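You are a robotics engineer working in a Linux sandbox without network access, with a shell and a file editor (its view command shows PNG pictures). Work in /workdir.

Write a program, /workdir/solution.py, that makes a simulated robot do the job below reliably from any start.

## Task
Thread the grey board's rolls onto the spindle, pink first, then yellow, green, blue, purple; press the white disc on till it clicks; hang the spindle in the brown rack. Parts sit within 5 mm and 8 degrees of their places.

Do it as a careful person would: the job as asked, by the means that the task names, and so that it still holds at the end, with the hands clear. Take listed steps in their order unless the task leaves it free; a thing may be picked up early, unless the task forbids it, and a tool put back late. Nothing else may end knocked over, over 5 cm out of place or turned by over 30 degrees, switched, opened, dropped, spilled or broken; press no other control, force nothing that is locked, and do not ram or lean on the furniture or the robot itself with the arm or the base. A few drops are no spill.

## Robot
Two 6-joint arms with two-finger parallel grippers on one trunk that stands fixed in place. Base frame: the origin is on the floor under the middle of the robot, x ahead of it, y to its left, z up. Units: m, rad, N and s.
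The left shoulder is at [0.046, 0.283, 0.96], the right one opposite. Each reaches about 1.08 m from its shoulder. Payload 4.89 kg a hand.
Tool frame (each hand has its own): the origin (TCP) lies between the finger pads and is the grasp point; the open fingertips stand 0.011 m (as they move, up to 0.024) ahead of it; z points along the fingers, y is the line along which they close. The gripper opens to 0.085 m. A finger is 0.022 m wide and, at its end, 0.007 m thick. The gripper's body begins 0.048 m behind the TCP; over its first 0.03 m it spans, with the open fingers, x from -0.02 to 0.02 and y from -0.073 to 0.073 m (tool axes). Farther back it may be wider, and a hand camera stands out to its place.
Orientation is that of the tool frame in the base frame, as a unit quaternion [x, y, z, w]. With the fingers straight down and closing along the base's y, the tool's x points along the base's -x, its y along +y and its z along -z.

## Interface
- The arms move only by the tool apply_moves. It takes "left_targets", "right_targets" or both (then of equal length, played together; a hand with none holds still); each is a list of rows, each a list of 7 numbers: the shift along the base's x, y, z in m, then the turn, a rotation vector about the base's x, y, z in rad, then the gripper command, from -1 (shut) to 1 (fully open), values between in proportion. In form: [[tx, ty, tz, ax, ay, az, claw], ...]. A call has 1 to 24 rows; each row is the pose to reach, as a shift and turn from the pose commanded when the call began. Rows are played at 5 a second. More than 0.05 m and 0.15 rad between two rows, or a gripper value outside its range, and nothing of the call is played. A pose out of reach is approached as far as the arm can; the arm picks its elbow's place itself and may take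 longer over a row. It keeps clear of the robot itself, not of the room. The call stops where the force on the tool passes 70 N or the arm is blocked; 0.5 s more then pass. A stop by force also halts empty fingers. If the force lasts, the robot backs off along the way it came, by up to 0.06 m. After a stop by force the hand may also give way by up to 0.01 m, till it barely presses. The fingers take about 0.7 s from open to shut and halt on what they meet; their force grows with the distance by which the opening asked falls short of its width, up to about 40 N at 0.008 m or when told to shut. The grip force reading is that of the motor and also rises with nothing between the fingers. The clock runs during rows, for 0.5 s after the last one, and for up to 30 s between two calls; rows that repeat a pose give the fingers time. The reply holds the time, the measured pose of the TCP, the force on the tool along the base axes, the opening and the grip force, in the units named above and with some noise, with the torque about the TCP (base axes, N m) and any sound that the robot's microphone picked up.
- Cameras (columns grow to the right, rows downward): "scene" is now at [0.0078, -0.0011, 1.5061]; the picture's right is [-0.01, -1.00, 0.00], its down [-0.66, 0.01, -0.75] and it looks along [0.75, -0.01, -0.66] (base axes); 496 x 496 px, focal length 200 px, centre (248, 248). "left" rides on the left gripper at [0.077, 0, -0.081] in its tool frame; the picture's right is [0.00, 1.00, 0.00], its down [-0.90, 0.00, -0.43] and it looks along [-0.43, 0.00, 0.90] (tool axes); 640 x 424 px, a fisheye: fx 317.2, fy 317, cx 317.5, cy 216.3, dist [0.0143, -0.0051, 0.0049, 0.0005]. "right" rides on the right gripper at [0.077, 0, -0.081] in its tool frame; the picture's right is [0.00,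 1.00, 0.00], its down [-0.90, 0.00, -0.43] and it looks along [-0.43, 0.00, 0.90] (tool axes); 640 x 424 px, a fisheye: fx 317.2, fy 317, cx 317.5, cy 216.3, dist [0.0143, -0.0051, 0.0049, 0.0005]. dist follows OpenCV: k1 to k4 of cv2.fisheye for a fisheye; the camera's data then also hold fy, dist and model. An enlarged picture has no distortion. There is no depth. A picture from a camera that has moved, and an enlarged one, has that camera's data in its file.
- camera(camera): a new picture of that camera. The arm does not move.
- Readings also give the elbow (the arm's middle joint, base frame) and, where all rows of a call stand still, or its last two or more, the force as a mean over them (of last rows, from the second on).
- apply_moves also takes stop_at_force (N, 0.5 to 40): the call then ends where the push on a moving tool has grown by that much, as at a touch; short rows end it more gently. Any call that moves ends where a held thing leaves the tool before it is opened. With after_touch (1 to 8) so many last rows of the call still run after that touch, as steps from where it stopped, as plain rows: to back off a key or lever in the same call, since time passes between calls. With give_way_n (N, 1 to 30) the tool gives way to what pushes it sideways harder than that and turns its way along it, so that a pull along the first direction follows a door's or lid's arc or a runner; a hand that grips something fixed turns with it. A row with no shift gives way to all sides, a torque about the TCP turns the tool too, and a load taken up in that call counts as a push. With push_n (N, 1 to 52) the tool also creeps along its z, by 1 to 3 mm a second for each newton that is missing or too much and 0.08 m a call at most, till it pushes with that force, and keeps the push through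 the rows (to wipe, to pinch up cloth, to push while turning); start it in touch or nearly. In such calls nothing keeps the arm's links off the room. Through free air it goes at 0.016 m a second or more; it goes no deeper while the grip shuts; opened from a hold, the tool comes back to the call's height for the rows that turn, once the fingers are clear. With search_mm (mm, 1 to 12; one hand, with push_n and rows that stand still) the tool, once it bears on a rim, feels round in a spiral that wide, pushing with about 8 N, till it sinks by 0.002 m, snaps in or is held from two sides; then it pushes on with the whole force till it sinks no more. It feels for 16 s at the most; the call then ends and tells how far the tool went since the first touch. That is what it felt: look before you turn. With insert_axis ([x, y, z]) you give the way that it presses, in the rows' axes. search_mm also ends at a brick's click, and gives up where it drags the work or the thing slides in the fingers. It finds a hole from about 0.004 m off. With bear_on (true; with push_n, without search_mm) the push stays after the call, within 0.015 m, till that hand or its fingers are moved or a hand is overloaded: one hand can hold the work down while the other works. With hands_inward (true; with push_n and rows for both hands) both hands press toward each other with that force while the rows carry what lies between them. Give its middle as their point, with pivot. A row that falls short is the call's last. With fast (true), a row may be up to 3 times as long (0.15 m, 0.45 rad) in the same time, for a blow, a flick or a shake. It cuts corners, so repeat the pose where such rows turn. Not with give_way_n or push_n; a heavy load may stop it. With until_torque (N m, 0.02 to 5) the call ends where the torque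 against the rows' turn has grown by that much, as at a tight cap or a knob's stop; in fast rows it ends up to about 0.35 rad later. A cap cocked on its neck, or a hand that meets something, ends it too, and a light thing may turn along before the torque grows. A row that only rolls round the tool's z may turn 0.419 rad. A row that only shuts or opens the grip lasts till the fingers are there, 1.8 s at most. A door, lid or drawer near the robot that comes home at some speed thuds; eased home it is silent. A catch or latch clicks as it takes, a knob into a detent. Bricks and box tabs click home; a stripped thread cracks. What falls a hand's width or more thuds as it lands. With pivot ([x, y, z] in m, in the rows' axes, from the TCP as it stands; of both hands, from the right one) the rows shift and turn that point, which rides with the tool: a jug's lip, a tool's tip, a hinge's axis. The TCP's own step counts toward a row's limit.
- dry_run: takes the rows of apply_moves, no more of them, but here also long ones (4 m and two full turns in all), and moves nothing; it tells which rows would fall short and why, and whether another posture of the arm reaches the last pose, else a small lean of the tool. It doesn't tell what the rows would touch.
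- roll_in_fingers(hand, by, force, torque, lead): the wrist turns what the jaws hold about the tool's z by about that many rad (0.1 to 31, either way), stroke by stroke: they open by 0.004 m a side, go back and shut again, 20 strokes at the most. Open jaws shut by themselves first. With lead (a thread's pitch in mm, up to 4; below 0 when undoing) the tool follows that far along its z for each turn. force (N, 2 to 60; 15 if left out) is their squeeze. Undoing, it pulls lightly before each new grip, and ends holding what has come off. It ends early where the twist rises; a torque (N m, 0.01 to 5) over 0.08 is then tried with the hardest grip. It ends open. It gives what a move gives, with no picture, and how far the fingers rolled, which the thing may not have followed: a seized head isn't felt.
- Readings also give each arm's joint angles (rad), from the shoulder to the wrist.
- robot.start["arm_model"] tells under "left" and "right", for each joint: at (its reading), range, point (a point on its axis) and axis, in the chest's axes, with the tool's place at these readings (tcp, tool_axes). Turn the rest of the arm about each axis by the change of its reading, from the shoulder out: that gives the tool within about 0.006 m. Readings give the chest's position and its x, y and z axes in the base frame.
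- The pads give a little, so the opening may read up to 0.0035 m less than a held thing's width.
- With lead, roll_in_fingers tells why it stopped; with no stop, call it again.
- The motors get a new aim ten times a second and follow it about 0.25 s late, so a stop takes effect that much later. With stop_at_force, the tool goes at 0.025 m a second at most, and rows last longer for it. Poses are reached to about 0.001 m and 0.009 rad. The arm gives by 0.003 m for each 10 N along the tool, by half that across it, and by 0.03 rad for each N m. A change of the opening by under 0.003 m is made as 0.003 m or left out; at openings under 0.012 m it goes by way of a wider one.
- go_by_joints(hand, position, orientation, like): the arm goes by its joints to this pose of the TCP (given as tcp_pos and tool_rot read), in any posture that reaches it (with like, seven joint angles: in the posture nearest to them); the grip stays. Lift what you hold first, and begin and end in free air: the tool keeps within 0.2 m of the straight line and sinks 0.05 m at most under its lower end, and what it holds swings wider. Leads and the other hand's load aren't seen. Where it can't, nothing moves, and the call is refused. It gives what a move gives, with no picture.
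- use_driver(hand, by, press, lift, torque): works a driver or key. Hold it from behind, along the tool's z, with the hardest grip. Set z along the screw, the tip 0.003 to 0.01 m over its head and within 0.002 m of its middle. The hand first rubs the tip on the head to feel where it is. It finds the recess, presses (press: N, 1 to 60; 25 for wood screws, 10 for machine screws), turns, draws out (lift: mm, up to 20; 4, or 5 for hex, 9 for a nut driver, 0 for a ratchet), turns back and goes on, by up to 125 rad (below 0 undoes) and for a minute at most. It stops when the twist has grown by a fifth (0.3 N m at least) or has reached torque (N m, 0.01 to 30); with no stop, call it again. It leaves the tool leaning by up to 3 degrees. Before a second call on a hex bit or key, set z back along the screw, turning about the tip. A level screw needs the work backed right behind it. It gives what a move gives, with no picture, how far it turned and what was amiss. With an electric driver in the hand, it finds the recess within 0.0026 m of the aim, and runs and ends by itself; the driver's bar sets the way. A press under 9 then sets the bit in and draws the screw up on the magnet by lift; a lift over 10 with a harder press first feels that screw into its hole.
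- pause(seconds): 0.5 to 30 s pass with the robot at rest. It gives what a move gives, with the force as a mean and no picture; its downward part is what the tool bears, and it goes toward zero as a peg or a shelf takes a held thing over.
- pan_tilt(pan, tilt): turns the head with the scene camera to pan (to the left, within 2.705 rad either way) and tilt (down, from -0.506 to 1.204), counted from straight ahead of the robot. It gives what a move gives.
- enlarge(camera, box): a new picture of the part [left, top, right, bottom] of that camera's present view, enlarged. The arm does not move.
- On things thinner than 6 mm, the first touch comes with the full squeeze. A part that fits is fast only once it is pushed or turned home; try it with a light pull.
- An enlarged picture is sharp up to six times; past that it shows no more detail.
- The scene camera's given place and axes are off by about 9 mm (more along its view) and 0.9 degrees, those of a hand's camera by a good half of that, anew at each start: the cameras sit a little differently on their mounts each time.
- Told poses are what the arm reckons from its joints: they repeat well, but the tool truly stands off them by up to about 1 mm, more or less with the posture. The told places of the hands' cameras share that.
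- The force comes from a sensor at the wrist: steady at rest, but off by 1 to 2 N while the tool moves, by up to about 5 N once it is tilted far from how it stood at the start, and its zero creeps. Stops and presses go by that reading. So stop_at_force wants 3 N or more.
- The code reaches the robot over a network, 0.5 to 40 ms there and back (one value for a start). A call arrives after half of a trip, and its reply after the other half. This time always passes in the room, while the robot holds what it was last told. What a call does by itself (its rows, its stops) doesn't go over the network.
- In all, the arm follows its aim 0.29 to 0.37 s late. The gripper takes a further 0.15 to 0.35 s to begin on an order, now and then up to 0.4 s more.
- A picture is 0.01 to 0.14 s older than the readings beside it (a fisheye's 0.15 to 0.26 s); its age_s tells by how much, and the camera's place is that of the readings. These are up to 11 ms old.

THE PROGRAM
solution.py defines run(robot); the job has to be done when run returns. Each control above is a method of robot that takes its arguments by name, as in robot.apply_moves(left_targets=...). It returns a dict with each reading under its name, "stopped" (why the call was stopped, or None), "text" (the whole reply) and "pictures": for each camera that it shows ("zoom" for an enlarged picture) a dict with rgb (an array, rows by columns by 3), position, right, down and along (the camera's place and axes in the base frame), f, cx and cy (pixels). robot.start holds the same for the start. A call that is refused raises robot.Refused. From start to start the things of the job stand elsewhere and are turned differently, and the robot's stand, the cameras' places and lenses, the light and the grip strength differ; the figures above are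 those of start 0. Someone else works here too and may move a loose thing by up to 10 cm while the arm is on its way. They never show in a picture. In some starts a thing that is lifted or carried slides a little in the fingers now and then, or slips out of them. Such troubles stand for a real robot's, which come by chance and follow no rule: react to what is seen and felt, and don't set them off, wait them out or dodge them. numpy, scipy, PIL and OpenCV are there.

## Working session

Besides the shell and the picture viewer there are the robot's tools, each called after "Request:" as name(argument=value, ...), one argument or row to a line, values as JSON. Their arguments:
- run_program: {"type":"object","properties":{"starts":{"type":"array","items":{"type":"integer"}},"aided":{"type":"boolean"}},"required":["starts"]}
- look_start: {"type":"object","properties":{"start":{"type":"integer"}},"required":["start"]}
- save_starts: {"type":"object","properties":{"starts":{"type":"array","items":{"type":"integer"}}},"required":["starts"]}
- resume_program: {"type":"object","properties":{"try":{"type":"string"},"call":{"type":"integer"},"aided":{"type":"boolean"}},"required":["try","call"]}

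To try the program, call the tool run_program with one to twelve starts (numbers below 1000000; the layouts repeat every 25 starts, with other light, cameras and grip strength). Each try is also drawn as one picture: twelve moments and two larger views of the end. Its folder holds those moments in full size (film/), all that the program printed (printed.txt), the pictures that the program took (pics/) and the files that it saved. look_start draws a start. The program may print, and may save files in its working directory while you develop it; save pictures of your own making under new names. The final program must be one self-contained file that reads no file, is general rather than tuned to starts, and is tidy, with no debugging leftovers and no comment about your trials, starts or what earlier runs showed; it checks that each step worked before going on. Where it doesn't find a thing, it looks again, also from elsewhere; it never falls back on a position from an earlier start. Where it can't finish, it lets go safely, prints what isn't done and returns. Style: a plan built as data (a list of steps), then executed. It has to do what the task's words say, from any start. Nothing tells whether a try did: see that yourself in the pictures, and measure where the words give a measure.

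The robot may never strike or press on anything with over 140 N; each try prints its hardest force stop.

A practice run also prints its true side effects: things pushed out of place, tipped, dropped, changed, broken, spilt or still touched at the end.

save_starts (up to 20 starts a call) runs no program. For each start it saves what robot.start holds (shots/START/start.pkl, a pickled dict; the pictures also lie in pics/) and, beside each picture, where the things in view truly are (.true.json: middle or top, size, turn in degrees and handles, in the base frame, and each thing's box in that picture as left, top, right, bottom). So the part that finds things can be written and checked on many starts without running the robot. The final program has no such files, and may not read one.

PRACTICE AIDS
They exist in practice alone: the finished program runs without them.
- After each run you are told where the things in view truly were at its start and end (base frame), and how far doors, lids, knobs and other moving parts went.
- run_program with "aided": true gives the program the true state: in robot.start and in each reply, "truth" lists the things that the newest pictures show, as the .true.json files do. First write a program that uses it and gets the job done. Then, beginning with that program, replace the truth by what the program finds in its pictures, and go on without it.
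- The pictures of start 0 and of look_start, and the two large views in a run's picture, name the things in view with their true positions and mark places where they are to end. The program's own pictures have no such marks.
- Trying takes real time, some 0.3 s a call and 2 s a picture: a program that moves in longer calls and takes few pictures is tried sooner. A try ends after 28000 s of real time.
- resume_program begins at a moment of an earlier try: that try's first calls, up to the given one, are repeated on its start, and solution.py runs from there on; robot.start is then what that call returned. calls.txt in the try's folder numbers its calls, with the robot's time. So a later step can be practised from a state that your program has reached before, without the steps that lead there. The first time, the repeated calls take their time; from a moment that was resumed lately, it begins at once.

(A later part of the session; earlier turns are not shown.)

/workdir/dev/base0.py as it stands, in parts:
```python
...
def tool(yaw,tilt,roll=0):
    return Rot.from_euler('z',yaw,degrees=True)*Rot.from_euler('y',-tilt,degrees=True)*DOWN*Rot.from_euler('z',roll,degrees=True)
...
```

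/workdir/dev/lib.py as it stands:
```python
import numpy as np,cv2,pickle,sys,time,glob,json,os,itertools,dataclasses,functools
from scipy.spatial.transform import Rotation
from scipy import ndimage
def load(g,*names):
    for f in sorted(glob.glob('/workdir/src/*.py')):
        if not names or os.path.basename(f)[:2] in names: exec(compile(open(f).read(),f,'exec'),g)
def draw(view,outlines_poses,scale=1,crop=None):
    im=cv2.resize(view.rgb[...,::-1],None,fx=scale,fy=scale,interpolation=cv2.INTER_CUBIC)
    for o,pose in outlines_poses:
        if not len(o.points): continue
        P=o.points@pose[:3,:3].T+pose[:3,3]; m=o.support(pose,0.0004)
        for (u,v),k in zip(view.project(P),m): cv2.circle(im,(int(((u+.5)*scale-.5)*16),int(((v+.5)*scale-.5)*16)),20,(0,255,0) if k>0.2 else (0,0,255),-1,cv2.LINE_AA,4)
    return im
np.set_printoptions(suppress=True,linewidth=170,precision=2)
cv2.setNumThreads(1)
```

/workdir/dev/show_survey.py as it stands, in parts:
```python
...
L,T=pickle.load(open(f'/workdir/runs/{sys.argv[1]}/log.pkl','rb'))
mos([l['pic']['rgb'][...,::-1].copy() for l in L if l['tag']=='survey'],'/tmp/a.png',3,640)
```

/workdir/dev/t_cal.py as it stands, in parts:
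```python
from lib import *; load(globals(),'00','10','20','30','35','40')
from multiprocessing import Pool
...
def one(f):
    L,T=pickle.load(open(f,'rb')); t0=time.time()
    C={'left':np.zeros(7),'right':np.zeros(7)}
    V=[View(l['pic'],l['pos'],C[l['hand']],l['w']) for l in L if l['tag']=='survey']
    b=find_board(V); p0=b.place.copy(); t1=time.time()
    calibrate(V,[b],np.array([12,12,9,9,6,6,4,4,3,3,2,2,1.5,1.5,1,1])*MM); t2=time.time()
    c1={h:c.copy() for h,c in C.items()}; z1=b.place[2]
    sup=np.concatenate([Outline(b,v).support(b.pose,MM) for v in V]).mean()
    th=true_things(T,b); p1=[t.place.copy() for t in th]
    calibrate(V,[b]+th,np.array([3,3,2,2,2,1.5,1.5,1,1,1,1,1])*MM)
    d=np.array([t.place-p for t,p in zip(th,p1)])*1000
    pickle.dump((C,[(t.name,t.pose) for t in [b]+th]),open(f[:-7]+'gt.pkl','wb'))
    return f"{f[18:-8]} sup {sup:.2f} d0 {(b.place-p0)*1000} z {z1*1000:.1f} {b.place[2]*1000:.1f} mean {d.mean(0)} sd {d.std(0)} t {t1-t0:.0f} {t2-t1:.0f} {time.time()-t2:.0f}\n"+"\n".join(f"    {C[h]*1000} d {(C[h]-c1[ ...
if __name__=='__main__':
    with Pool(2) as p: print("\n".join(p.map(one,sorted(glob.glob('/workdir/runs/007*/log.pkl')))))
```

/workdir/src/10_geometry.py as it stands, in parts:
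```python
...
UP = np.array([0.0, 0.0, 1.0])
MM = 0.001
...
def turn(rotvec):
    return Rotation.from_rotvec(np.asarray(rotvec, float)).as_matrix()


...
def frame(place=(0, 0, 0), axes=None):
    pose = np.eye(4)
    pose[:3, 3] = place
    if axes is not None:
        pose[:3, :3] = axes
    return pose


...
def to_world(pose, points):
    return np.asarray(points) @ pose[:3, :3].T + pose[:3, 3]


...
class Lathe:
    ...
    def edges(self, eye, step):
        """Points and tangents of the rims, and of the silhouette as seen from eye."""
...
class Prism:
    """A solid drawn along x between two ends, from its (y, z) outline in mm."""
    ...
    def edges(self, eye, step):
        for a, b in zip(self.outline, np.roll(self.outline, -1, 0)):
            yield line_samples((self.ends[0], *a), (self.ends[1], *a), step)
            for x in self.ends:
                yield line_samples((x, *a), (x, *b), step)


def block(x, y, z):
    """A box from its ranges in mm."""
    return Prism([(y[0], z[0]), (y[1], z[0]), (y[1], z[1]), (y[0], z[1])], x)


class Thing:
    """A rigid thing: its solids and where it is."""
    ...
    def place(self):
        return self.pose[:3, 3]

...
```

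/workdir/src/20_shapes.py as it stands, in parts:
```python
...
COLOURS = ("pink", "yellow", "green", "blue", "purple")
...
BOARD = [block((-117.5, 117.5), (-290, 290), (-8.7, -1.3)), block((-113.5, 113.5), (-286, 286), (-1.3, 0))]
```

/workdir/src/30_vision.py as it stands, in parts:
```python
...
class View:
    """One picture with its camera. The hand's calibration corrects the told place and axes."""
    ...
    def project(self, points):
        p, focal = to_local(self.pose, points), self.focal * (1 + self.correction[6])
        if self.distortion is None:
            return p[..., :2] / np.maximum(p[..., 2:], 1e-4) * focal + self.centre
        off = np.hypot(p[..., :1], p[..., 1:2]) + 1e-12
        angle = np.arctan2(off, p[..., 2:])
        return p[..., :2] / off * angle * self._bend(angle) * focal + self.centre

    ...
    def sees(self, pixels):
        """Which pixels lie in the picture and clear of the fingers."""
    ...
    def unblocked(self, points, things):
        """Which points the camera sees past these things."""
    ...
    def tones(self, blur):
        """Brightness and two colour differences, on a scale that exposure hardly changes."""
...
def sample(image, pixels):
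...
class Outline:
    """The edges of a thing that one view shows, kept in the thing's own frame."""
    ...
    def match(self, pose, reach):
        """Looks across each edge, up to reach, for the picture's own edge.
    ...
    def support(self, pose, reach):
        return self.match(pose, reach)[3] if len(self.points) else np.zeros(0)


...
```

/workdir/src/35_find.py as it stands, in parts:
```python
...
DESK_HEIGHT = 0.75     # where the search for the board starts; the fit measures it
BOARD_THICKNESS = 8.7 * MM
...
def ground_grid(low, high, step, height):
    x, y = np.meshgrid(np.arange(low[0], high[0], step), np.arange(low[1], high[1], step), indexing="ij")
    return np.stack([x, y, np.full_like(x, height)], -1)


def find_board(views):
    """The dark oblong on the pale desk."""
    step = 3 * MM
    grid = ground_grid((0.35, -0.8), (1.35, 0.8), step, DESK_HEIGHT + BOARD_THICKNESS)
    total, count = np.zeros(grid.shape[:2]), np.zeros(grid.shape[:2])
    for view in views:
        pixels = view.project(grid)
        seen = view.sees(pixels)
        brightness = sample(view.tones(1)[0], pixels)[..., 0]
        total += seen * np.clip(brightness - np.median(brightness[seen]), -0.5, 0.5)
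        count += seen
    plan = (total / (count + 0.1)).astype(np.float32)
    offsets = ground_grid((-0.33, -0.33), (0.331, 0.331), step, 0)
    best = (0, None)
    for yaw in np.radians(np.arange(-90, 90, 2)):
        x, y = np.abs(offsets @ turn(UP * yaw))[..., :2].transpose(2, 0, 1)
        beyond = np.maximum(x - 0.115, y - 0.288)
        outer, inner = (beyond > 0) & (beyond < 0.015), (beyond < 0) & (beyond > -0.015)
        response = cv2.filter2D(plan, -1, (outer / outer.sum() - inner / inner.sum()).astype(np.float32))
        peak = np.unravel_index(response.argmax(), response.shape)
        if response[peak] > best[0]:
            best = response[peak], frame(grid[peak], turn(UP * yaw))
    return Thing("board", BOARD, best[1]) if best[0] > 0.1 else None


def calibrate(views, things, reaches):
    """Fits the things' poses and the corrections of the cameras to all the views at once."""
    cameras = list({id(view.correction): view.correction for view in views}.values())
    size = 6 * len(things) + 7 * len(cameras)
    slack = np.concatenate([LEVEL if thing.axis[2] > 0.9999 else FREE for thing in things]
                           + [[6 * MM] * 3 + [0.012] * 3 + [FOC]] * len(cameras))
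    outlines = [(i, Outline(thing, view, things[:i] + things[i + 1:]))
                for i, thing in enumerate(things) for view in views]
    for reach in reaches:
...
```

```bash
cd /workdir
cd dev && cat > data.py <<'E'
from lib import *
def logs():
    f={int(p.split('start')[1].split('/')[0]):p for p in glob.glob('/workdir/runs/00[78]*/log.pkl')}
    return [(k,f[k]) for k in sorted(f)]
def short(k): return k.split()[0] if 'washi roll' in k else {'end disc':'disc','wooden spindle':'spindle','walnut tape rack':'rack'}.get(k)
E
cat > t_col.py <<'E'
from data import *; load(globals(),'00','10','20','30','35','40')
from multiprocessing import Pool
def one(a):
    k,f=a; L,T=pickle.load(open(f,'rb'))
    V=[View(l['pic'],l['pos'],np.zeros(7),l['w']) for l in L if l['tag']=='survey']
    b=find_board(V); out={}
    g=to_world(b.pose,ground_grid((-.1,-.27),(.1,.27),.006,0).reshape(-1,3))
    for v in V:
        px=v.project(g); s=v.sees(px)
        if s.sum()<200: continue
        rgb=cv2.GaussianBlur(v.rgb.astype(np.float32),(0,0),0.7)
        mat=np.median(sample(rgb,px[s]),0); out.setdefault('mat',[]).append(mat)
        for n,t in T.items():
            n=short(n)
            if not n: continue
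            c=np.array(t['centre']); q=c+np.random.uniform(-1,1,(600,3))*[.018,.018,.003]
            if n=='spindle': q=c+np.random.uniform(-1,1,(600,3))*.008
            if n=='rack': q=c+np.random.uniform(-1,1,(600,3))*[.025,.025,.003]-[0,0,.022]
            px=v.project(q)
            if v.sees(px).mean()<0.95: continue
            col=sample(rgb,px)
            if n in COLOURS:
                ch=np.log(col+8)-np.log(mat+8); ch=ch-ch.mean(1,keepdims=True); sat=np.linalg.norm(ch,axis=1)*(col.max(1)>0.5*mat.mean())
                col=col[sat>np.percentile(sat,75)]
            if n=='disc': col=col[col.sum(1)>np.percentile(col.sum(1),50)]
            out.setdefault(n,[]).append(np.median(col,0)/mat)
    return k,out
if __name__=='__main__':
    with Pool(2) as p: R=p.map(one,logs())
    pickle.dump(R,open('/tmp/col.pkl','wb'))
    M=np.concatenate([o['mat'] for k,o in R]); print('mat',np.percentile(M,[0,5,50,95,100],axis=0).round().tolist())
    mm=np.median(M,0)
    for n in (*COLOURS,'disc','spindle','rack'):
        A=np.concatenate([o[n] for k,o in R if n in o])*mm
        hsv=cv2.cvtColor(A[None].astype(np.float32)/255,cv2.COLOR_RGB2HSV)[0]
        if n=='pink': hsv[:,0]=(hsv[:,0]+180)%360+180
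        print(n,np.median(A,0).round(),*[np.percentile(hsv[:,i],[2,10,50,90,98]) for i in range(3)])
E
export OMP_NUM_THREADS=1 OPENBLAS_NUM_THREADS=1; time python3 t_col.py
```

```text
mat [[53.0, 48.0, 29.0], [64.0, 52.0, 35.0], [99.0, 83.0, 58.0], [133.0, 126.0, 120.0], [181.0, 183.0, 176.0]]
pink [150.  95.  98.] [224.16 336.64 354.54 372.58 442.  ] [0.05 0.09 0.37 0.59 0.6 ] [0.19 0.41 0.59 0.84 1.02]
yellow [163. 125.  42.] [ 32.71  35.93  43.25  48.49 141.12] [0.08 0.59 0.75 0.84 0.86] [0.35 0.47 0.64 0.9  1.07]
green [58. 93. 51.] [ 52.57  83.83 111.28 123.69 128.97] [0.35 0.4  0.47 0.61 0.62] [0.26 0.29 0.36 0.53 0.71]
blue [ 55.  81. 121.] [193.34 199.71 215.46 219.51 227.22] [0.18 0.28 0.52 0.61 0.65] [0.23 0.26 0.48 0.63 0.79]
purple [91. 58. 95.] [264.85 272.32 283.96 343.16 346.43] [0.31 0.36 0.43 0.47 0.5 ] [0.27 0.3  0.39 0.6  0.7 ]
disc [193. 177. 161.] [ 27.56  34.67  44.58  86.2  195.64] [0.02 0.05 0.14 0.48 0.49] [0.53 0.59 0.76 0.99 1.21]
spindle [161. 118.  64.] [27.07 28.63 32.47 36.64 43.5 ] [0.27 0.43 0.53 0.71 0.75] [0.28 0.33 0.63 0.93 1.19]
rack [83. 59. 39.] [12.01 21.71 25.7  28.26 31.97] [0.06 0.21 0.51 0.72 0.73] [0.19 0.22 0.32 0.52 0.7 ]
real	0m13.401s
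user	0m24.624s
sys	0m1.271s
```

```bash
cd /workdir/dev && cat > t_b.py <<'E'
from data import *; load(globals(),'00','10','20','30','35','40')
from multiprocessing import Pool
def one(a):
    k,f=a; L,T=pickle.load(open(f,'rb'))
    V=[View(l['pic'],l['pos'],np.zeros(7),l['w']) for l in L if l['tag']=='survey']
    b=find_board(V); t=T.get('grey craft board')
    return k,(np.round((b.place-t['centre'])[:2]*1000) if t else None)
if __name__=='__main__':
    with Pool(2) as p: print(p.map(one,logs()))
E
export OMP_NUM_THREADS=1 OPENBLAS_NUM_THREADS=1; time python3 t_b.py
```

```text
[(0, array([-264., -334.])), (1, array([-260., -367.])), (3, array([-271., -286.])), (4, array([-260., -329.])), (5, array([2., 1.])), (6, array([-265., -247.])), (7, array([-265., -276.])), (8, array([0., 5.])), (9, array([-268., -362.])), (10, array([-257., -163.])), (11, array([-264., -399.])), (12, array([-256., -297.])), (13, array([-264., -346.])), (14, array([-272., -217.])), (15, array([-263., -350.])), (16, array([-260., -232.])), (17, array([-254., -405.])), (18, array([-265., -281.])), (19, array([-264., -313.])), (20, array([-261., -278.])), (21, array([-285., -292.])), (22, array([-279., -317.])), (23, array([-1.,  5.])), (24, array([-265., -321.]))]
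real	0m12.636s
user	0m22.978s
sys	0m1.283s
```

```bash
cd /workdir && python3 - <<'E'
p='src/35_find.py'; s=open(p).read()
a=s.index("        x, y = np.abs(offsets"); b=s.index("        peak = np.unravel")
s=s[:a]+'''        x, y = (offsets @ turn(UP * yaw))[..., :2].transpose(2, 0, 1)
        sides = [(way * x - 0.115, np.abs(y) < 0.27) for way in (-1, 1)]
        sides += [(way * y - 0.288, np.abs(x) < 0.1) for way in (-1, 1)]
        kernels = [np.sign(beyond) * (np.abs(beyond) < 0.012) * beside for beyond, beside in sides]
        steps = [cv2.filter2D(plan, -1, (2 * k / np.abs(k).sum()).astype(np.float32)) for k in kernels]
        response = np.min(steps, axis=0) + 0.2 * np.mean(steps, axis=0)
'''+s[b:]
open(p,'w').write(s)
E
cd dev; export OMP_NUM_THREADS=1 OPENBLAS_NUM_THREADS=1; time python3 t_b.py; python3 t_col.py
```

```text
multiprocessing.pool.RemoteTraceback: 
"""
Traceback (most recent call last):
  File "/workdir/dev/t_b.py", line 7, in one
    return k,(np.round((b.place-t['centre'])[:2]*1000) if t else None)
                        ^^^^^^^
AttributeError: 'NoneType' object has no attribute 'place'
"""

The above exception was the direct cause of the following exception:

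Traceback (most recent call last):
  File "/workdir/dev/t_b.py", line 9, in <module>
    with Pool(2) as p: print(p.map(one,logs()))
                             ~~~~~^^^^^^^^^^^^
AttributeError: 'NoneType' object has no attribute 'place'

real	0m26.174s
user	0m47.603s
sys	0m1.301s
multiprocessing.pool.RemoteTraceback: 
"""
Traceback (most recent call last):
  File "/workdir/dev/t_col.py", line 7, in one
    g=to_world(b.pose,ground_grid((-.1,-.27),(.1,.27),.006,0).reshape(-1,3))
               ^^^^^^
AttributeError: 'NoneType' object has no attribute 'pose'
"""

The above exception was the direct cause of the following exception:

Traceback (most recent call last):
  File "/workdir/dev/t_col.py", line 29, in <module>
    with Pool(2) as p: R=p.map(one,logs())
                         ~~~~~^^^^^^^^^^^^
AttributeError: 'NoneType' object has no attribute 'pose'
```

```bash
cd /workdir/dev && cat > t_b2.py <<'E'
from data import *; load(globals(),'00','10','20','30','35','40'); from mos import mos
ims=[]
for k,f in logs()[::2]:
    L,T=pickle.load(open(f,'rb'))
    V=[View(l['pic'],l['pos'],np.zeros(7),l['w']) for l in L if l['tag']=='survey']
    grid = ground_grid((0.45, -0.7), (1.25, 0.6), .003, .7587)
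    tot=0;cnt=0
    for v in V:
        px=v.project(grid); s=v.sees(px); tot=tot+s[...,None]*sample(v.rgb,px).astype(float); cnt=cnt+s[...,None]
    im=(tot/(cnt+.01)).astype(np.uint8)[::-1,::-1,::-1].copy(); cv2.putText(im,str(k),(5,20),0,.7,(0,255,255),2); ims.append(im)
mos(ims,'/tmp/a.png',4,433)
E
python3 t_b2.py
```

```text
(no output)
```

View /tmp/a.png

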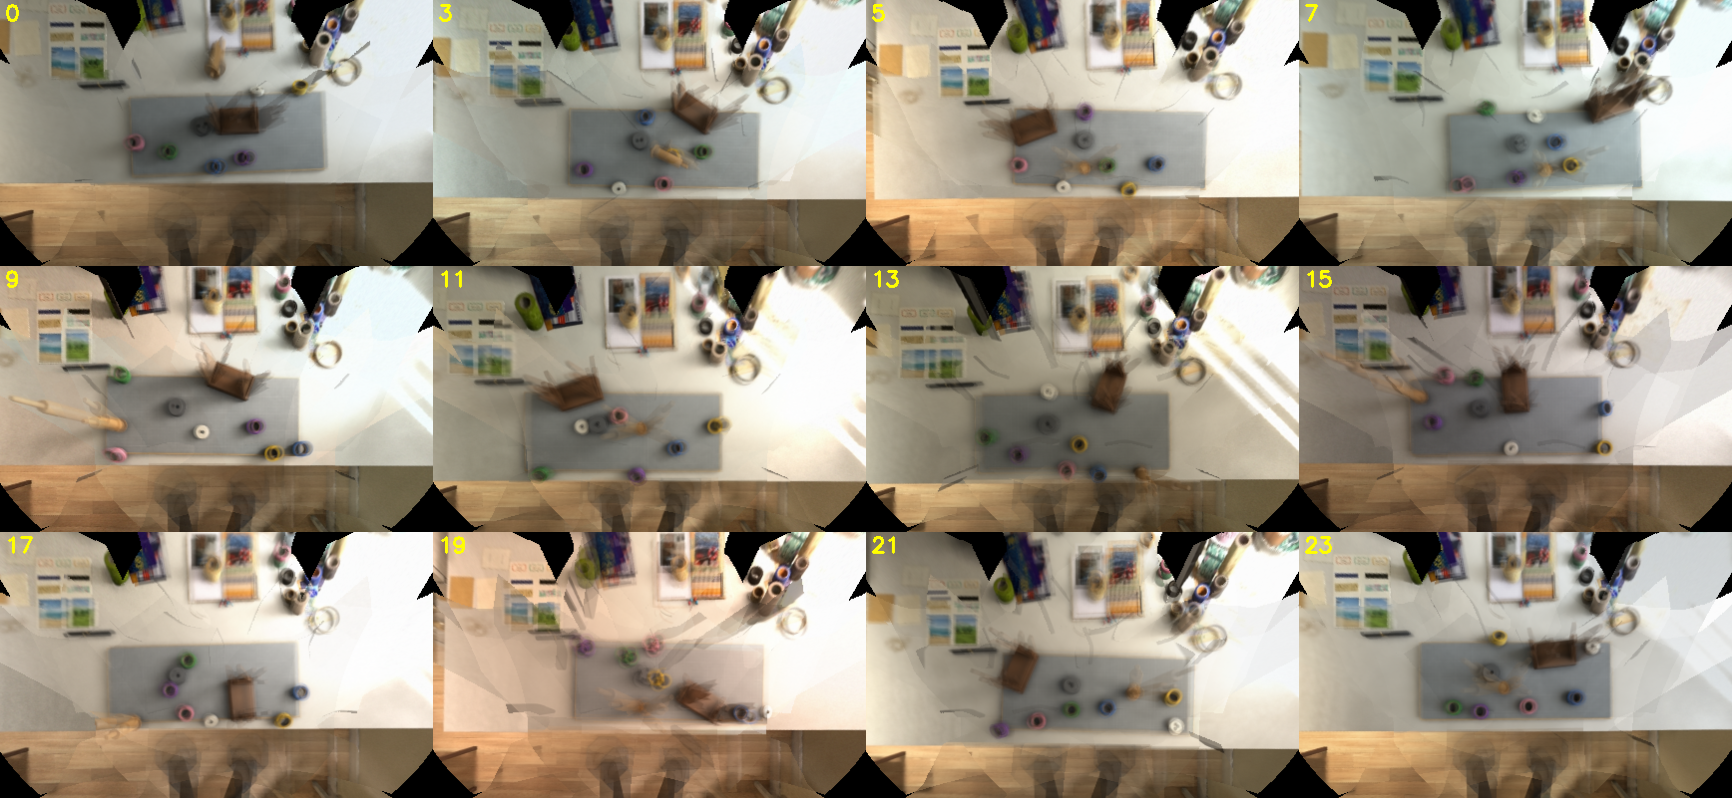

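```bash
cd /workdir && python3 - <<'E'
p='src/35_find.py'; s=open(p).read()
a=s.index("def find_board"); b=s.index("def calibrate")
s=s[:a]+'''def find_board(views):
    """The grey oblong, darker than the desk and bluer than the floor."""
    step = 4 * MM
    grid = ground_grid((0.35, -0.8), (1.35, 0.8), step, DESK_HEIGHT + BOARD_THICKNESS)
    total, count = np.zeros(grid.shape[:2]), np.zeros(grid.shape[:2])
    for view in views:
        pixels = view.project(grid)
        seen = view.sees(pixels)
        paleness = sample(view.tones(1)[0], pixels) @ [1, 0, 2.5]
        total += seen * np.clip(paleness - np.median(paleness[seen]), -0.5, 0.5)
        count += seen
    plan = (total / (count + 0.1)).astype(np.float32)
    offsets = ground_grid((-0.34, -0.34), (0.341, 0.341), step, 0)
    best = (0, None)
    for yaw in np.radians(np.arange(-90, 90, 3)):
        x, y = (offsets @ turn(UP * yaw))[..., :2].transpose(2, 0, 1)
        sides = [(way * x - 0.114, np.abs(y) < 0.27) for way in (-1, 1)]
        sides += [(way * y - 0.286, np.abs(x) < 0.1) for way in (-1, 1)]
        kernels = [np.sign(beyond) * (np.abs(beyond) < 0.03) * beside for beyond, beside in sides]
        steps = [cv2.filter2D(plan, -1, (2 * k / np.abs(k).sum()).astype(np.float32)) for k in kernels]
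        response = np.min(steps, axis=0) + np.mean(steps, axis=0)
        peak = np.unravel_index(response.argmax(), response.shape)
        if response[peak] > best[0]:
            best = response[peak], frame(grid[peak], turn(UP * yaw))
    global DBG; DBG=best[0]
    return Thing("board", BOARD, best[1]) if best[0] > 0.1 else None


'''+s[b:]
open(p,'w').write(s)
E
cd dev; sed -i 's/if t else None)$/if t else None),round(float(DBG),2)/' t_b.py; export OMP_NUM_THREADS=1 OPENBLAS_NUM_THREADS=1; time python3 t_b.py | sed 's/array//g'; python3 t_col.py
```

```text
[(0, ([-2.,  2.]), 0.5), (1, ([-10.,  -2.]), 0.57), (3, ([-2., -2.]), 0.58), (4, ([-1.,  4.]), 0.61), (5, ([5., 8.]), 0.43), (6, ([1., 9.]), 0.57), (7, ([-1.,  4.]), 0.49), (8, ([-2.,  4.]), 0.49), (9, ([1., 1.]), 0.41), (10, ([1., 2.]), 0.54), (11, ([1., 0.]), 0.5), (12, ([-6., -3.]), 0.5), (13, ([-6.,  1.]), 0.53), (14, ([ 0., -1.]), 0.56), (15, ([3., 4.]), 0.49), (16, ([2., 7.]), 0.52), (17, ([-2.,  3.]), 0.49), (18, ([ 0., 10.]), 0.54), (19, ([-10.,  -1.]), 0.37), (20, ([-7.,  6.]), 0.56), (21, ([-1.,  0.]), 0.48), (22, ([-4.,  0.]), 0.51), (23, ([-2.,  0.]), 0.71), (24, ([-1., -2.]), 0.67)]
mat [[73.0, 76.0, 72.0], [83.0, 82.0, 80.0], [104.0, 105.0, 101.0], [151.0, 148.0, 142.0], [181.0, 183.0, 176.0]]
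pink [147.  92.  98.] [349.48 351.4  353.73 358.9  368.73] [0.33 0.35 0.38 0.4  0.41] [0.42 0.5  0.58 0.66 0.7 ]
yellow [156. 126.  41.] [33.57 40.79 43.45 44.94 45.9 ] [0.55 0.61 0.74 0.79 0.8 ] [0.34 0.42 0.61 0.76 0.84]
green [59. 96. 52.] [ 87.99 101.56 109.57 116.74 118.43] [0.4  0.42 0.46 0.49 0.51] [0.29 0.34 0.38 0.42 0.47]
blue [ 53.  78. 115.] [212.21 213.88 216.08 218.43 221.64] [0.31 0.4  0.54 0.6  0.63] [0.33 0.38 0.45 0.54 0.58]
purple [ 91.  60. 102.] [276.84 278.41 283.96 290.26 296.03] [0.32 0.36 0.41 0.45 0.46] [0.33 0.35 0.4  0.46 0.49]
disc [181. 174. 154.] [39.45 40.03 42.55 47.29 55.85] [0.08 0.11 0.15 0.17 0.18] [0.58 0.62 0.71 0.86 0.97]
spindle [158. 121.  81.] [30.33 30.9  32.66 34.35 41.63] [0.33 0.44 0.51 0.58 0.6 ] [0.29 0.32 0.62 0.83 0.96]
rack [76. 56. 37.] [23.58 24.97 26.16 27.33 28.13] [0.19 0.25 0.52 0.57 0.6 ] [0.2  0.22 0.3  0.44 0.57]
real	0m17.009s
user	0m31.111s
sys	0m0.808s
```

```bash
cd /workdir/dev && python3 - <<'E'
s=open('t_cal.py').read()
s=s.replace("from lib import *;","from data import *;").replace("sorted(glob.glob('/workdir/runs/007*/log.pkl'))","[f for k,f in logs()]")
s=s.replace("[12,12,9,9,6,6,4,4,3,3,2,2,1.5,1.5,1,1]","[16,16,12,12,9,9,6,6,4,4,3,3,2,2,1.5,1.5,1,1]")
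a=s.index("    return f\"{f[18"); b=s.index("if __name__")
s=s[:a]+"""    return f"{f[23:-8]} sup {sup:.2f} z {z1*1000:.1f} {b.place[2]*1000:.1f} mean {d.mean(0).round(1)} sd {d.std(0).round(1)} "+" ".join(f"{(C[h]*1000).round().astype(int)} d {np.abs((C[h]-c1[h])[:3]*1000).max():.1f}" for h in C)\n"""+s[b:]
open('t_cal.py','w').write(s)
E
export OMP_NUM_THREADS=1 OPENBLAS_NUM_THREADS=1; time python3 t_cal.py 0.005
```

```text
0 sup 0.36 z 760.3 759.6 mean [-1.3 -0.7  1.5] sd [2.2 1.3 1.4] [  6   1   9   0 -12  11   4] d 0.7 [  3   3  16   2  -7   9 -25] d 4.0
1 sup 0.29 z 760.8 760.8 mean [-0.2 -0.7  0.7] sd [1.  1.3 0.9] [  1   2   8   0  -6   6 -13] d 1.2 [-2  2 -2  1 11  9  4] d 3.9
3 sup 0.30 z 760.5 761.0 mean [ 0.1 -1.1  0.8] sd [0.9 0.8 1.5] [  0   2   5   2   3  -6 -12] d 1.8 [  1   7   3   1   0  -1 -13] d 4.1
4 sup 0.33 z 759.9 758.7 mean [-0.5  0.1  0.6] sd [1.  0.9 0.6] [ -4   1  -8 -15   6 -11  -1] d 5.9 [-2 -2 -2  1 -1  5  1] d 8.6
5 sup 0.34 z 757.7 758.7 mean [ 0.4 -0.   0.4] sd [0.4 1.  0.4] [ 0  1 -6  4  0 14  0] d 8.9 [ 3  3  0 10  3 11 -2] d 1.9
6 sup 0.25 z 763.9 759.9 mean [ 0.4 -0.7 -3.6] sd [1.  1.7 2.3] [ 2 -1 -1 -9 -3 -9 -5] d 4.0 [  0   6  -2   7  -4   5 -11] d 3.2
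7 sup 0.29 z 762.6 758.2 mean [ 0.2 -0.4 -1.3] sd [0.7 2.  1.7] [  4  -4  -2   5 -10  -5   1] d 2.8 [  0   1   8  -2  -3 -10   3] d 6.5
8 sup 0.36 z 756.7 758.9 mean [ 0.7 -0.6  1.2] sd [0.4 0.6 0.7] [ 2 -4 -7 -5 -2  0 -2] d 10.2 [5 1 8 2 5 5 3] d 3.6
9 sup 0.37 z 758.6 758.6 mean [ 0.1 -0.  -0.1] sd [0.6 0.5 0.7] [-3  2  5  1  4  4 -5] d 2.2 [ 4  0  4 -4 -6 -2  1] d 0.8
10 sup 0.33 z 757.7 758.7 mean [-0.  -0.7 -0.2] sd [0.8 1.4 1.3] [-1  1 -5 -5 -2 -6  0] d 5.0 [-3 -3  2  3  1 -8  0] d 8.0
11 sup 0.28 z 761.3 758.0 mean [-0.   0.1 -1.2] sd [0.4 0.7 0.9] [ 1 -5 10  2 -4  1  0] d 2.9 [ 1  2 -2  3  9 -1  4] d 2.5
12 sup 0.29 z 756.9 758.8 mean [-0.2 -0.5  0.4] sd [0.4 0.4 0.9] [ 3  3  9  2  5 -3 -3] d 1.6 [ 0  1 -4 -1  4  0  0] d 3.6
13 sup 0.33 z 760.0 759.3 mean [-0.2 -0.3  1.3] sd [0.6 0.7 0.5] [-6  4  7 -3 -1  1 -3] d 2.4 [ 6  0 -8 -1  1 -1  1] d 5.2
14 sup 0.44 z 759.0 758.7 mean [ 0.4 -1.1 -0.2] sd [0.5 1.4 0.8] [-4 -2  9 -6 -3  7 -3] d 0.4 [-1  4  9  2  1 -3 -2] d 0.4
15 sup 0.36 z 757.6 758.1 mean [-0.2 -0.2  0.2] sd [0.7 0.7 0.6] [-3  3 -2 13 -7 -2 -2] d 2.5 [-3  3  3  8  7  4  0] d 1.4
16 sup 0.30 z 761.6 761.4 mean [ 0.3 -1.2 -0.8] sd [0.5 1.5 0.9] [  5  -7  -5 -10  -4  -6  -2] d 3.0 [ 1 -2  8  3 -1 -2  7] d 3.6
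17 sup 0.31 z 759.8 758.6 mean [ 0.1 -0.7  0.1] sd [0.6 0.8 0.6] [  1   0  -2  -4 -10   2  -5] d 3.2 [ 0 -4 -8 -1  5  0  3] d 8.2
18 sup 0.33 z 758.6 758.6 mean [-0.1 -0.9  0.3] sd [0.4 0.6 0.6] [ 2  6  3  3  0 -3  0] d 5.7 [ 0  1  8  6  0 -1  4] d 1.6
19 sup 0.34 z 756.3 758.5 mean [ 0.  -0.6 -0. ] sd [0.5 0.8 1. ] [11  6  3 -4 11 -5 -5] d 3.6 [ 3  0  0  7 -4 -3  1] d 7.7
20 sup 0.32 z 759.0 759.4 mean [ 0.3 -0.3  1. ] sd [0.3 0.5 0.3] [-1  7 -7 -4  7  3 -5] d 5.6 [-4  1  3  3  3  7  4] d 1.5
21 sup 0.30 z 760.9 759.9 mean [-0.8 -0.5 -0.2] sd [1.9 1.5 1.8] [  0   5 -11  -1  13   4  -5] d 4.6 [  6  -1   8 -12   7   2  -6] d 3.6
22 sup 0.31 z 759.1 758.8 mean [ 0.4 -0.2  0.5] sd [0.4 1.1 0.6] [  1   1   2 -13   8   3  -4] d 4.3 [-2  2 12 -9  2  2  2] d 3.6
23 sup 0.37 z 758.3 756.9 mean [-0.1 -0.2 -1.1] sd [0.4 0.5 0.6] [ 1  0  4 -3 -5 -6 -1] d 0.7 [  6   7  10  14  -7   4 -16] d 7.2
24 sup 0.36 z 757.5 758.9 mean [-0.1 -0.1  1. ] sd [0.5 0.6 0.4] [ 2  1  3 -5  1 -7 -1] d 7.5 [-1  5  2  0  6 -2  4] d 2.4
real	0m38.294s
user	1m11.991s
sys	0m3.003s
```

```bash
cd /workdir/dev && cat > t_f.py <<'E'
from data import *; load(globals(),'00','10','20','30','35','40'); from mos import mos
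F=dict(logs()); ims=[]
for k,hand in((9,'left'),(14,'right'),(24,'right')):
    f=F[k]; L,T=pickle.load(open(f,'rb')); C,_=pickle.load(open(f[:-7]+'gt.pkl','rb'))
    l=[l for l in L if l['tag']=='survey' and l['hand']==hand][1]
    v=View(l['pic'],l['pos'],C[hand],l['w']); print(l['w'])
    h=l['w']/2/MM
    pads=Thing('p',[block((-11,11),(s*h,s*(h+7)),(11.4-37.5,11.4)) for s in(-1,1)],v.tool)
    P,_=pads.edges(v.eye,MM); P=P[v.unblocked(P,[pads])]
    S=6; im=cv2.resize((255*(v.rgb[...,::-1]/255.)**.5).astype(np.uint8),None,fx=S,fy=S,interpolation=cv2.INTER_CUBIC)
    for u,w in v.project(P): cv2.circle(im,(int((u+.5)*S),int((w+.5)*S)),1,(0,0,255),-1)
    ims+= [im[260*S:400*S,110*S:220*S],im[260*S:400*S,420*S:530*S]]
mos(ims,'/tmp/a.png',6,330)
mos(ims[:4],'/tmp/a.png',4,480)
E
python3 t_f.py
```

```text
0.0851
0.0853
0.0852
```

View /tmp/a.png

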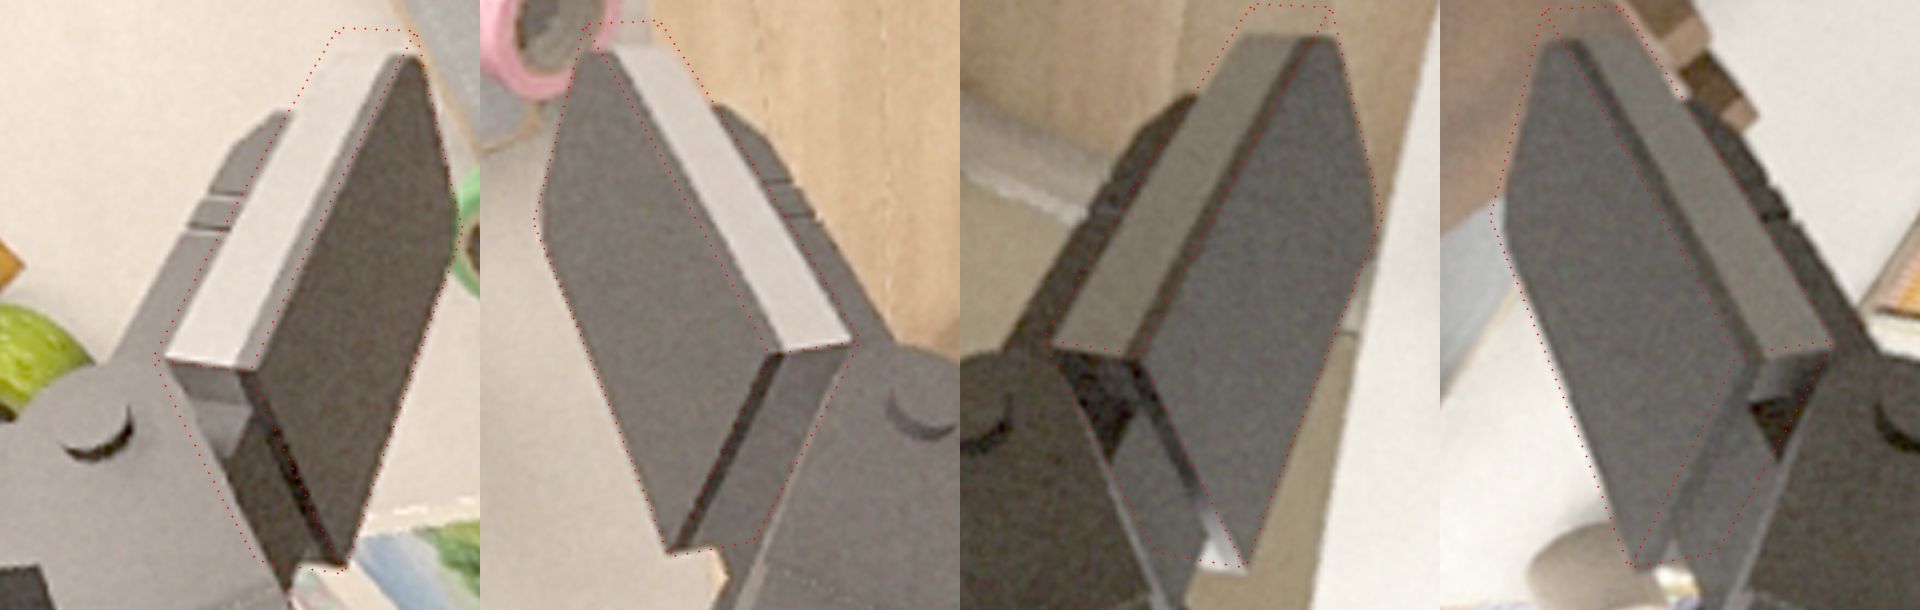

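```bash
cd /workdir/dev && cat > t_f2.py <<'E'
from data import *; load(globals(),'00','10','20','30','35','40'); from mos import mos
from multiprocessing import Pool
SIDE=frame((0,0,0),turn(UP*np.pi/2))
def pads(h,corner=8.2,root=-26.1,w=11,t1=1.25,t2=7.5,tip=11.4):
    o=[(-w,root),(w,root),(w,corner),(w/2,tip-.25*(tip-corner)),(0,tip),(-w/2,tip-.25*(tip-corner)),(-w,corner)]
    return [Prism(o,(s*(h+a),s*(h+b))) for s in(-1,1) for a,b in((0,t1),(t1,t2))]
D=[]
for k,f in logs():
    L,T=pickle.load(open(f,'rb')); C,_=pickle.load(open(f[:-7]+'gt.pkl','rb'))
    for hand in C: D.append((k,hand,C[hand],[l for l in L if l['tag']=='survey' and l['hand']==hand]))
def fit(d,par,start=None):
    k,hand,c0,ls=d; c=c0.copy() if start is None else start.copy(); c[6]=0
    V=[View(l['pic'],l['pos'],c,l['w']) for l in ls]; O=[]
    for v in V:
        v.fingers=Thing('f',[block((0,1),(0,1),(-300,-299))],v.tool)
        t=Thing('p',pads(42.6,**par),v.tool@SIDE); o=Outline(t,v); keep=(o.points[:,2]>-0.024)|(o.points[:,1]<-0.005); o.points,o.tangents=o.points[keep],o.tangents[keep]; O.append((o,t))
    for reach in np.array([2,2,1.5,1.5,1,1,.7,.7,.5,.5] if start is None else [.7,.5,.5])*MM:
        N=np.diag(1/np.array([.006]*3+[.002]*3)**2); g=-N@(c[:6]-c0[:6])
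        for o,t in O:
            P,a,m,w,span=o.match(t.pose,reach); ax=o.view.told[:3,:3]
            R=np.column_stack([-a@ax,-np.cross(P-o.view.eye,a)@ax]); W=R.T*w/span**2; N=N+W@R; g=g+W@m
        c[:6]+=np.linalg.solve(N,g)
    s=np.concatenate([o.support(t.pose,.0003) for o,t in O]).mean()
    return c,s,O
def job(a): return fit(D[a[0]],a[1],a[2])[:2]
if __name__=='__main__':
    par=dict(corner=8.2,root=-26.1,w=11,t1=1.25,t2=7.5,tip=11.4)
    with Pool(2) as p:
        R=p.map(job,[(i,par,None) for i in range(len(D))]); print(np.array([r[1] for r in R]).round(2))
        good=np.argsort([-r[1] for r in R])[:16]
        ev=lambda par: np.mean([r[1] for r in p.map(job,[(i,par,R[i][0]) for i in good])])
        for rnd in range(2):
          for key in('corner','tip','t1','t2','w'):
            xs=par[key]+np.array([-2,-1,0,1,2])*(.5 if key in('corner','tip') else .25)/(1+rnd); sc=[ev({**par,key:x}) for x in xs]; par[key]=float(xs[np.argmax(sc)]); print(key,xs,np.round(np.array(sc)*100,1))
        R=p.map(job,[(i,par,None) for i in range(len(D))]); print(par,np.array([r[1] for r in R]).round(2))
    d=np.array([r[0]-x[2] for r,x in zip(R,D)])*1000; print(np.median(d,0),d.std(0)); A=np.array([r[0] for r in R])*1000; print(A.mean(0),A.std(0))
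    ims=[]
    for i in (good[0],good[8]):
        c,s,O=fit(D[i],par); o,t=O[1]; im=draw(o.view,[(o,t.pose)],6); ims+=[im[260*6:400*6,110*6:220*6],im[260*6:400*6,420*6:530*6]]
    mos([(255*(i/255.)**.5).astype(np.uint8) for i in ims],'/tmp/a.png',4,400)
E
export OMP_NUM_THREADS=1 OPENBLAS_NUM_THREADS=1; time python3 t_f2.py
```

```text
[0.52 0.24 0.52 0.52 0.48 0.36 0.56 0.53 0.56 0.56 0.3  0.24 0.53 0.53 0.57 0.56 0.57 0.54 0.57 0.57 0.55 0.52 0.5  0.55 0.56 0.55 0.57 0.54 0.55 0.49 0.51 0.57 0.54
 0.54 0.56 0.55 0.54 0.57 0.54 0.55 0.51 0.56 0.55 0.53 0.56 0.28 0.55 0.56]
corner [7.2 7.7 8.2 8.7 9.2] [55.3 56.4 56.3 55.9 55.2]
tip [10.4 10.9 11.4 11.9 12.4] [54.6 55.6 56.4 56.7 56.7]
t1 [0.75 1.   1.25 1.5  1.75] [48.  53.9 56.7 57.3 55.8]
t2 [7.   7.25 7.5  7.75 8.  ] [63.8 60.1 57.3 56.4 56.4]
w [10.5  10.75 11.   11.25 11.5 ] [63.5 65.2 63.8 60.3 57.1]
corner [7.2  7.45 7.7  7.95 8.2 ] [63.9 64.6 65.2 65.4 65.5]
tip [11.9  12.15 12.4  12.65 12.9 ] [65.9 65.7 65.5 65.2 65. ]
t1 [1.25 1.38 1.5  1.62 1.75] [61.8 64.3 65.9 66.4 65.7]
t2 [6.75 6.88 7.   7.12 7.25] [67.3 67.2 66.4 65.1 63.3]
w [10.5  10.62 10.75 10.88 11.  ] [66.  66.9 67.3 66.7 65.5]
{'corner': 8.2, 'root': -26.1, 'w': 10.75, 't1': 1.625, 't2': 6.75, 'tip': 11.9} [0.63 0.25 0.67 0.59 0.6  0.39 0.66 0.61 0.65 0.66 0.34 0.35 0.62 0.63 0.69 0.67 0.68 0.65 0.68 0.68 0.66 0.6  0.59 0.64 0.67 0.64 0.69 0.65 0.66 0.57 0.58 0.68 0.63
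 0.63 0.67 0.67 0.64 0.68 0.64 0.65 0.32 0.67 0.66 0.64 0.67 0.25 0.67 0.67]
[-0.17 -0.08  0.3   0.53  0.66 -0.33  0.86] [0.55 0.73 1.62 0.4  0.66 1.28 5.98]
[ 0.64  1.18  2.01  0.28  1.11 -0.08  0.  ] [3.38 2.9  6.22 5.89 5.89 5.3  0.  ]
real	0m28.395s
user	0m46.291s
sys	0m8.694s
```

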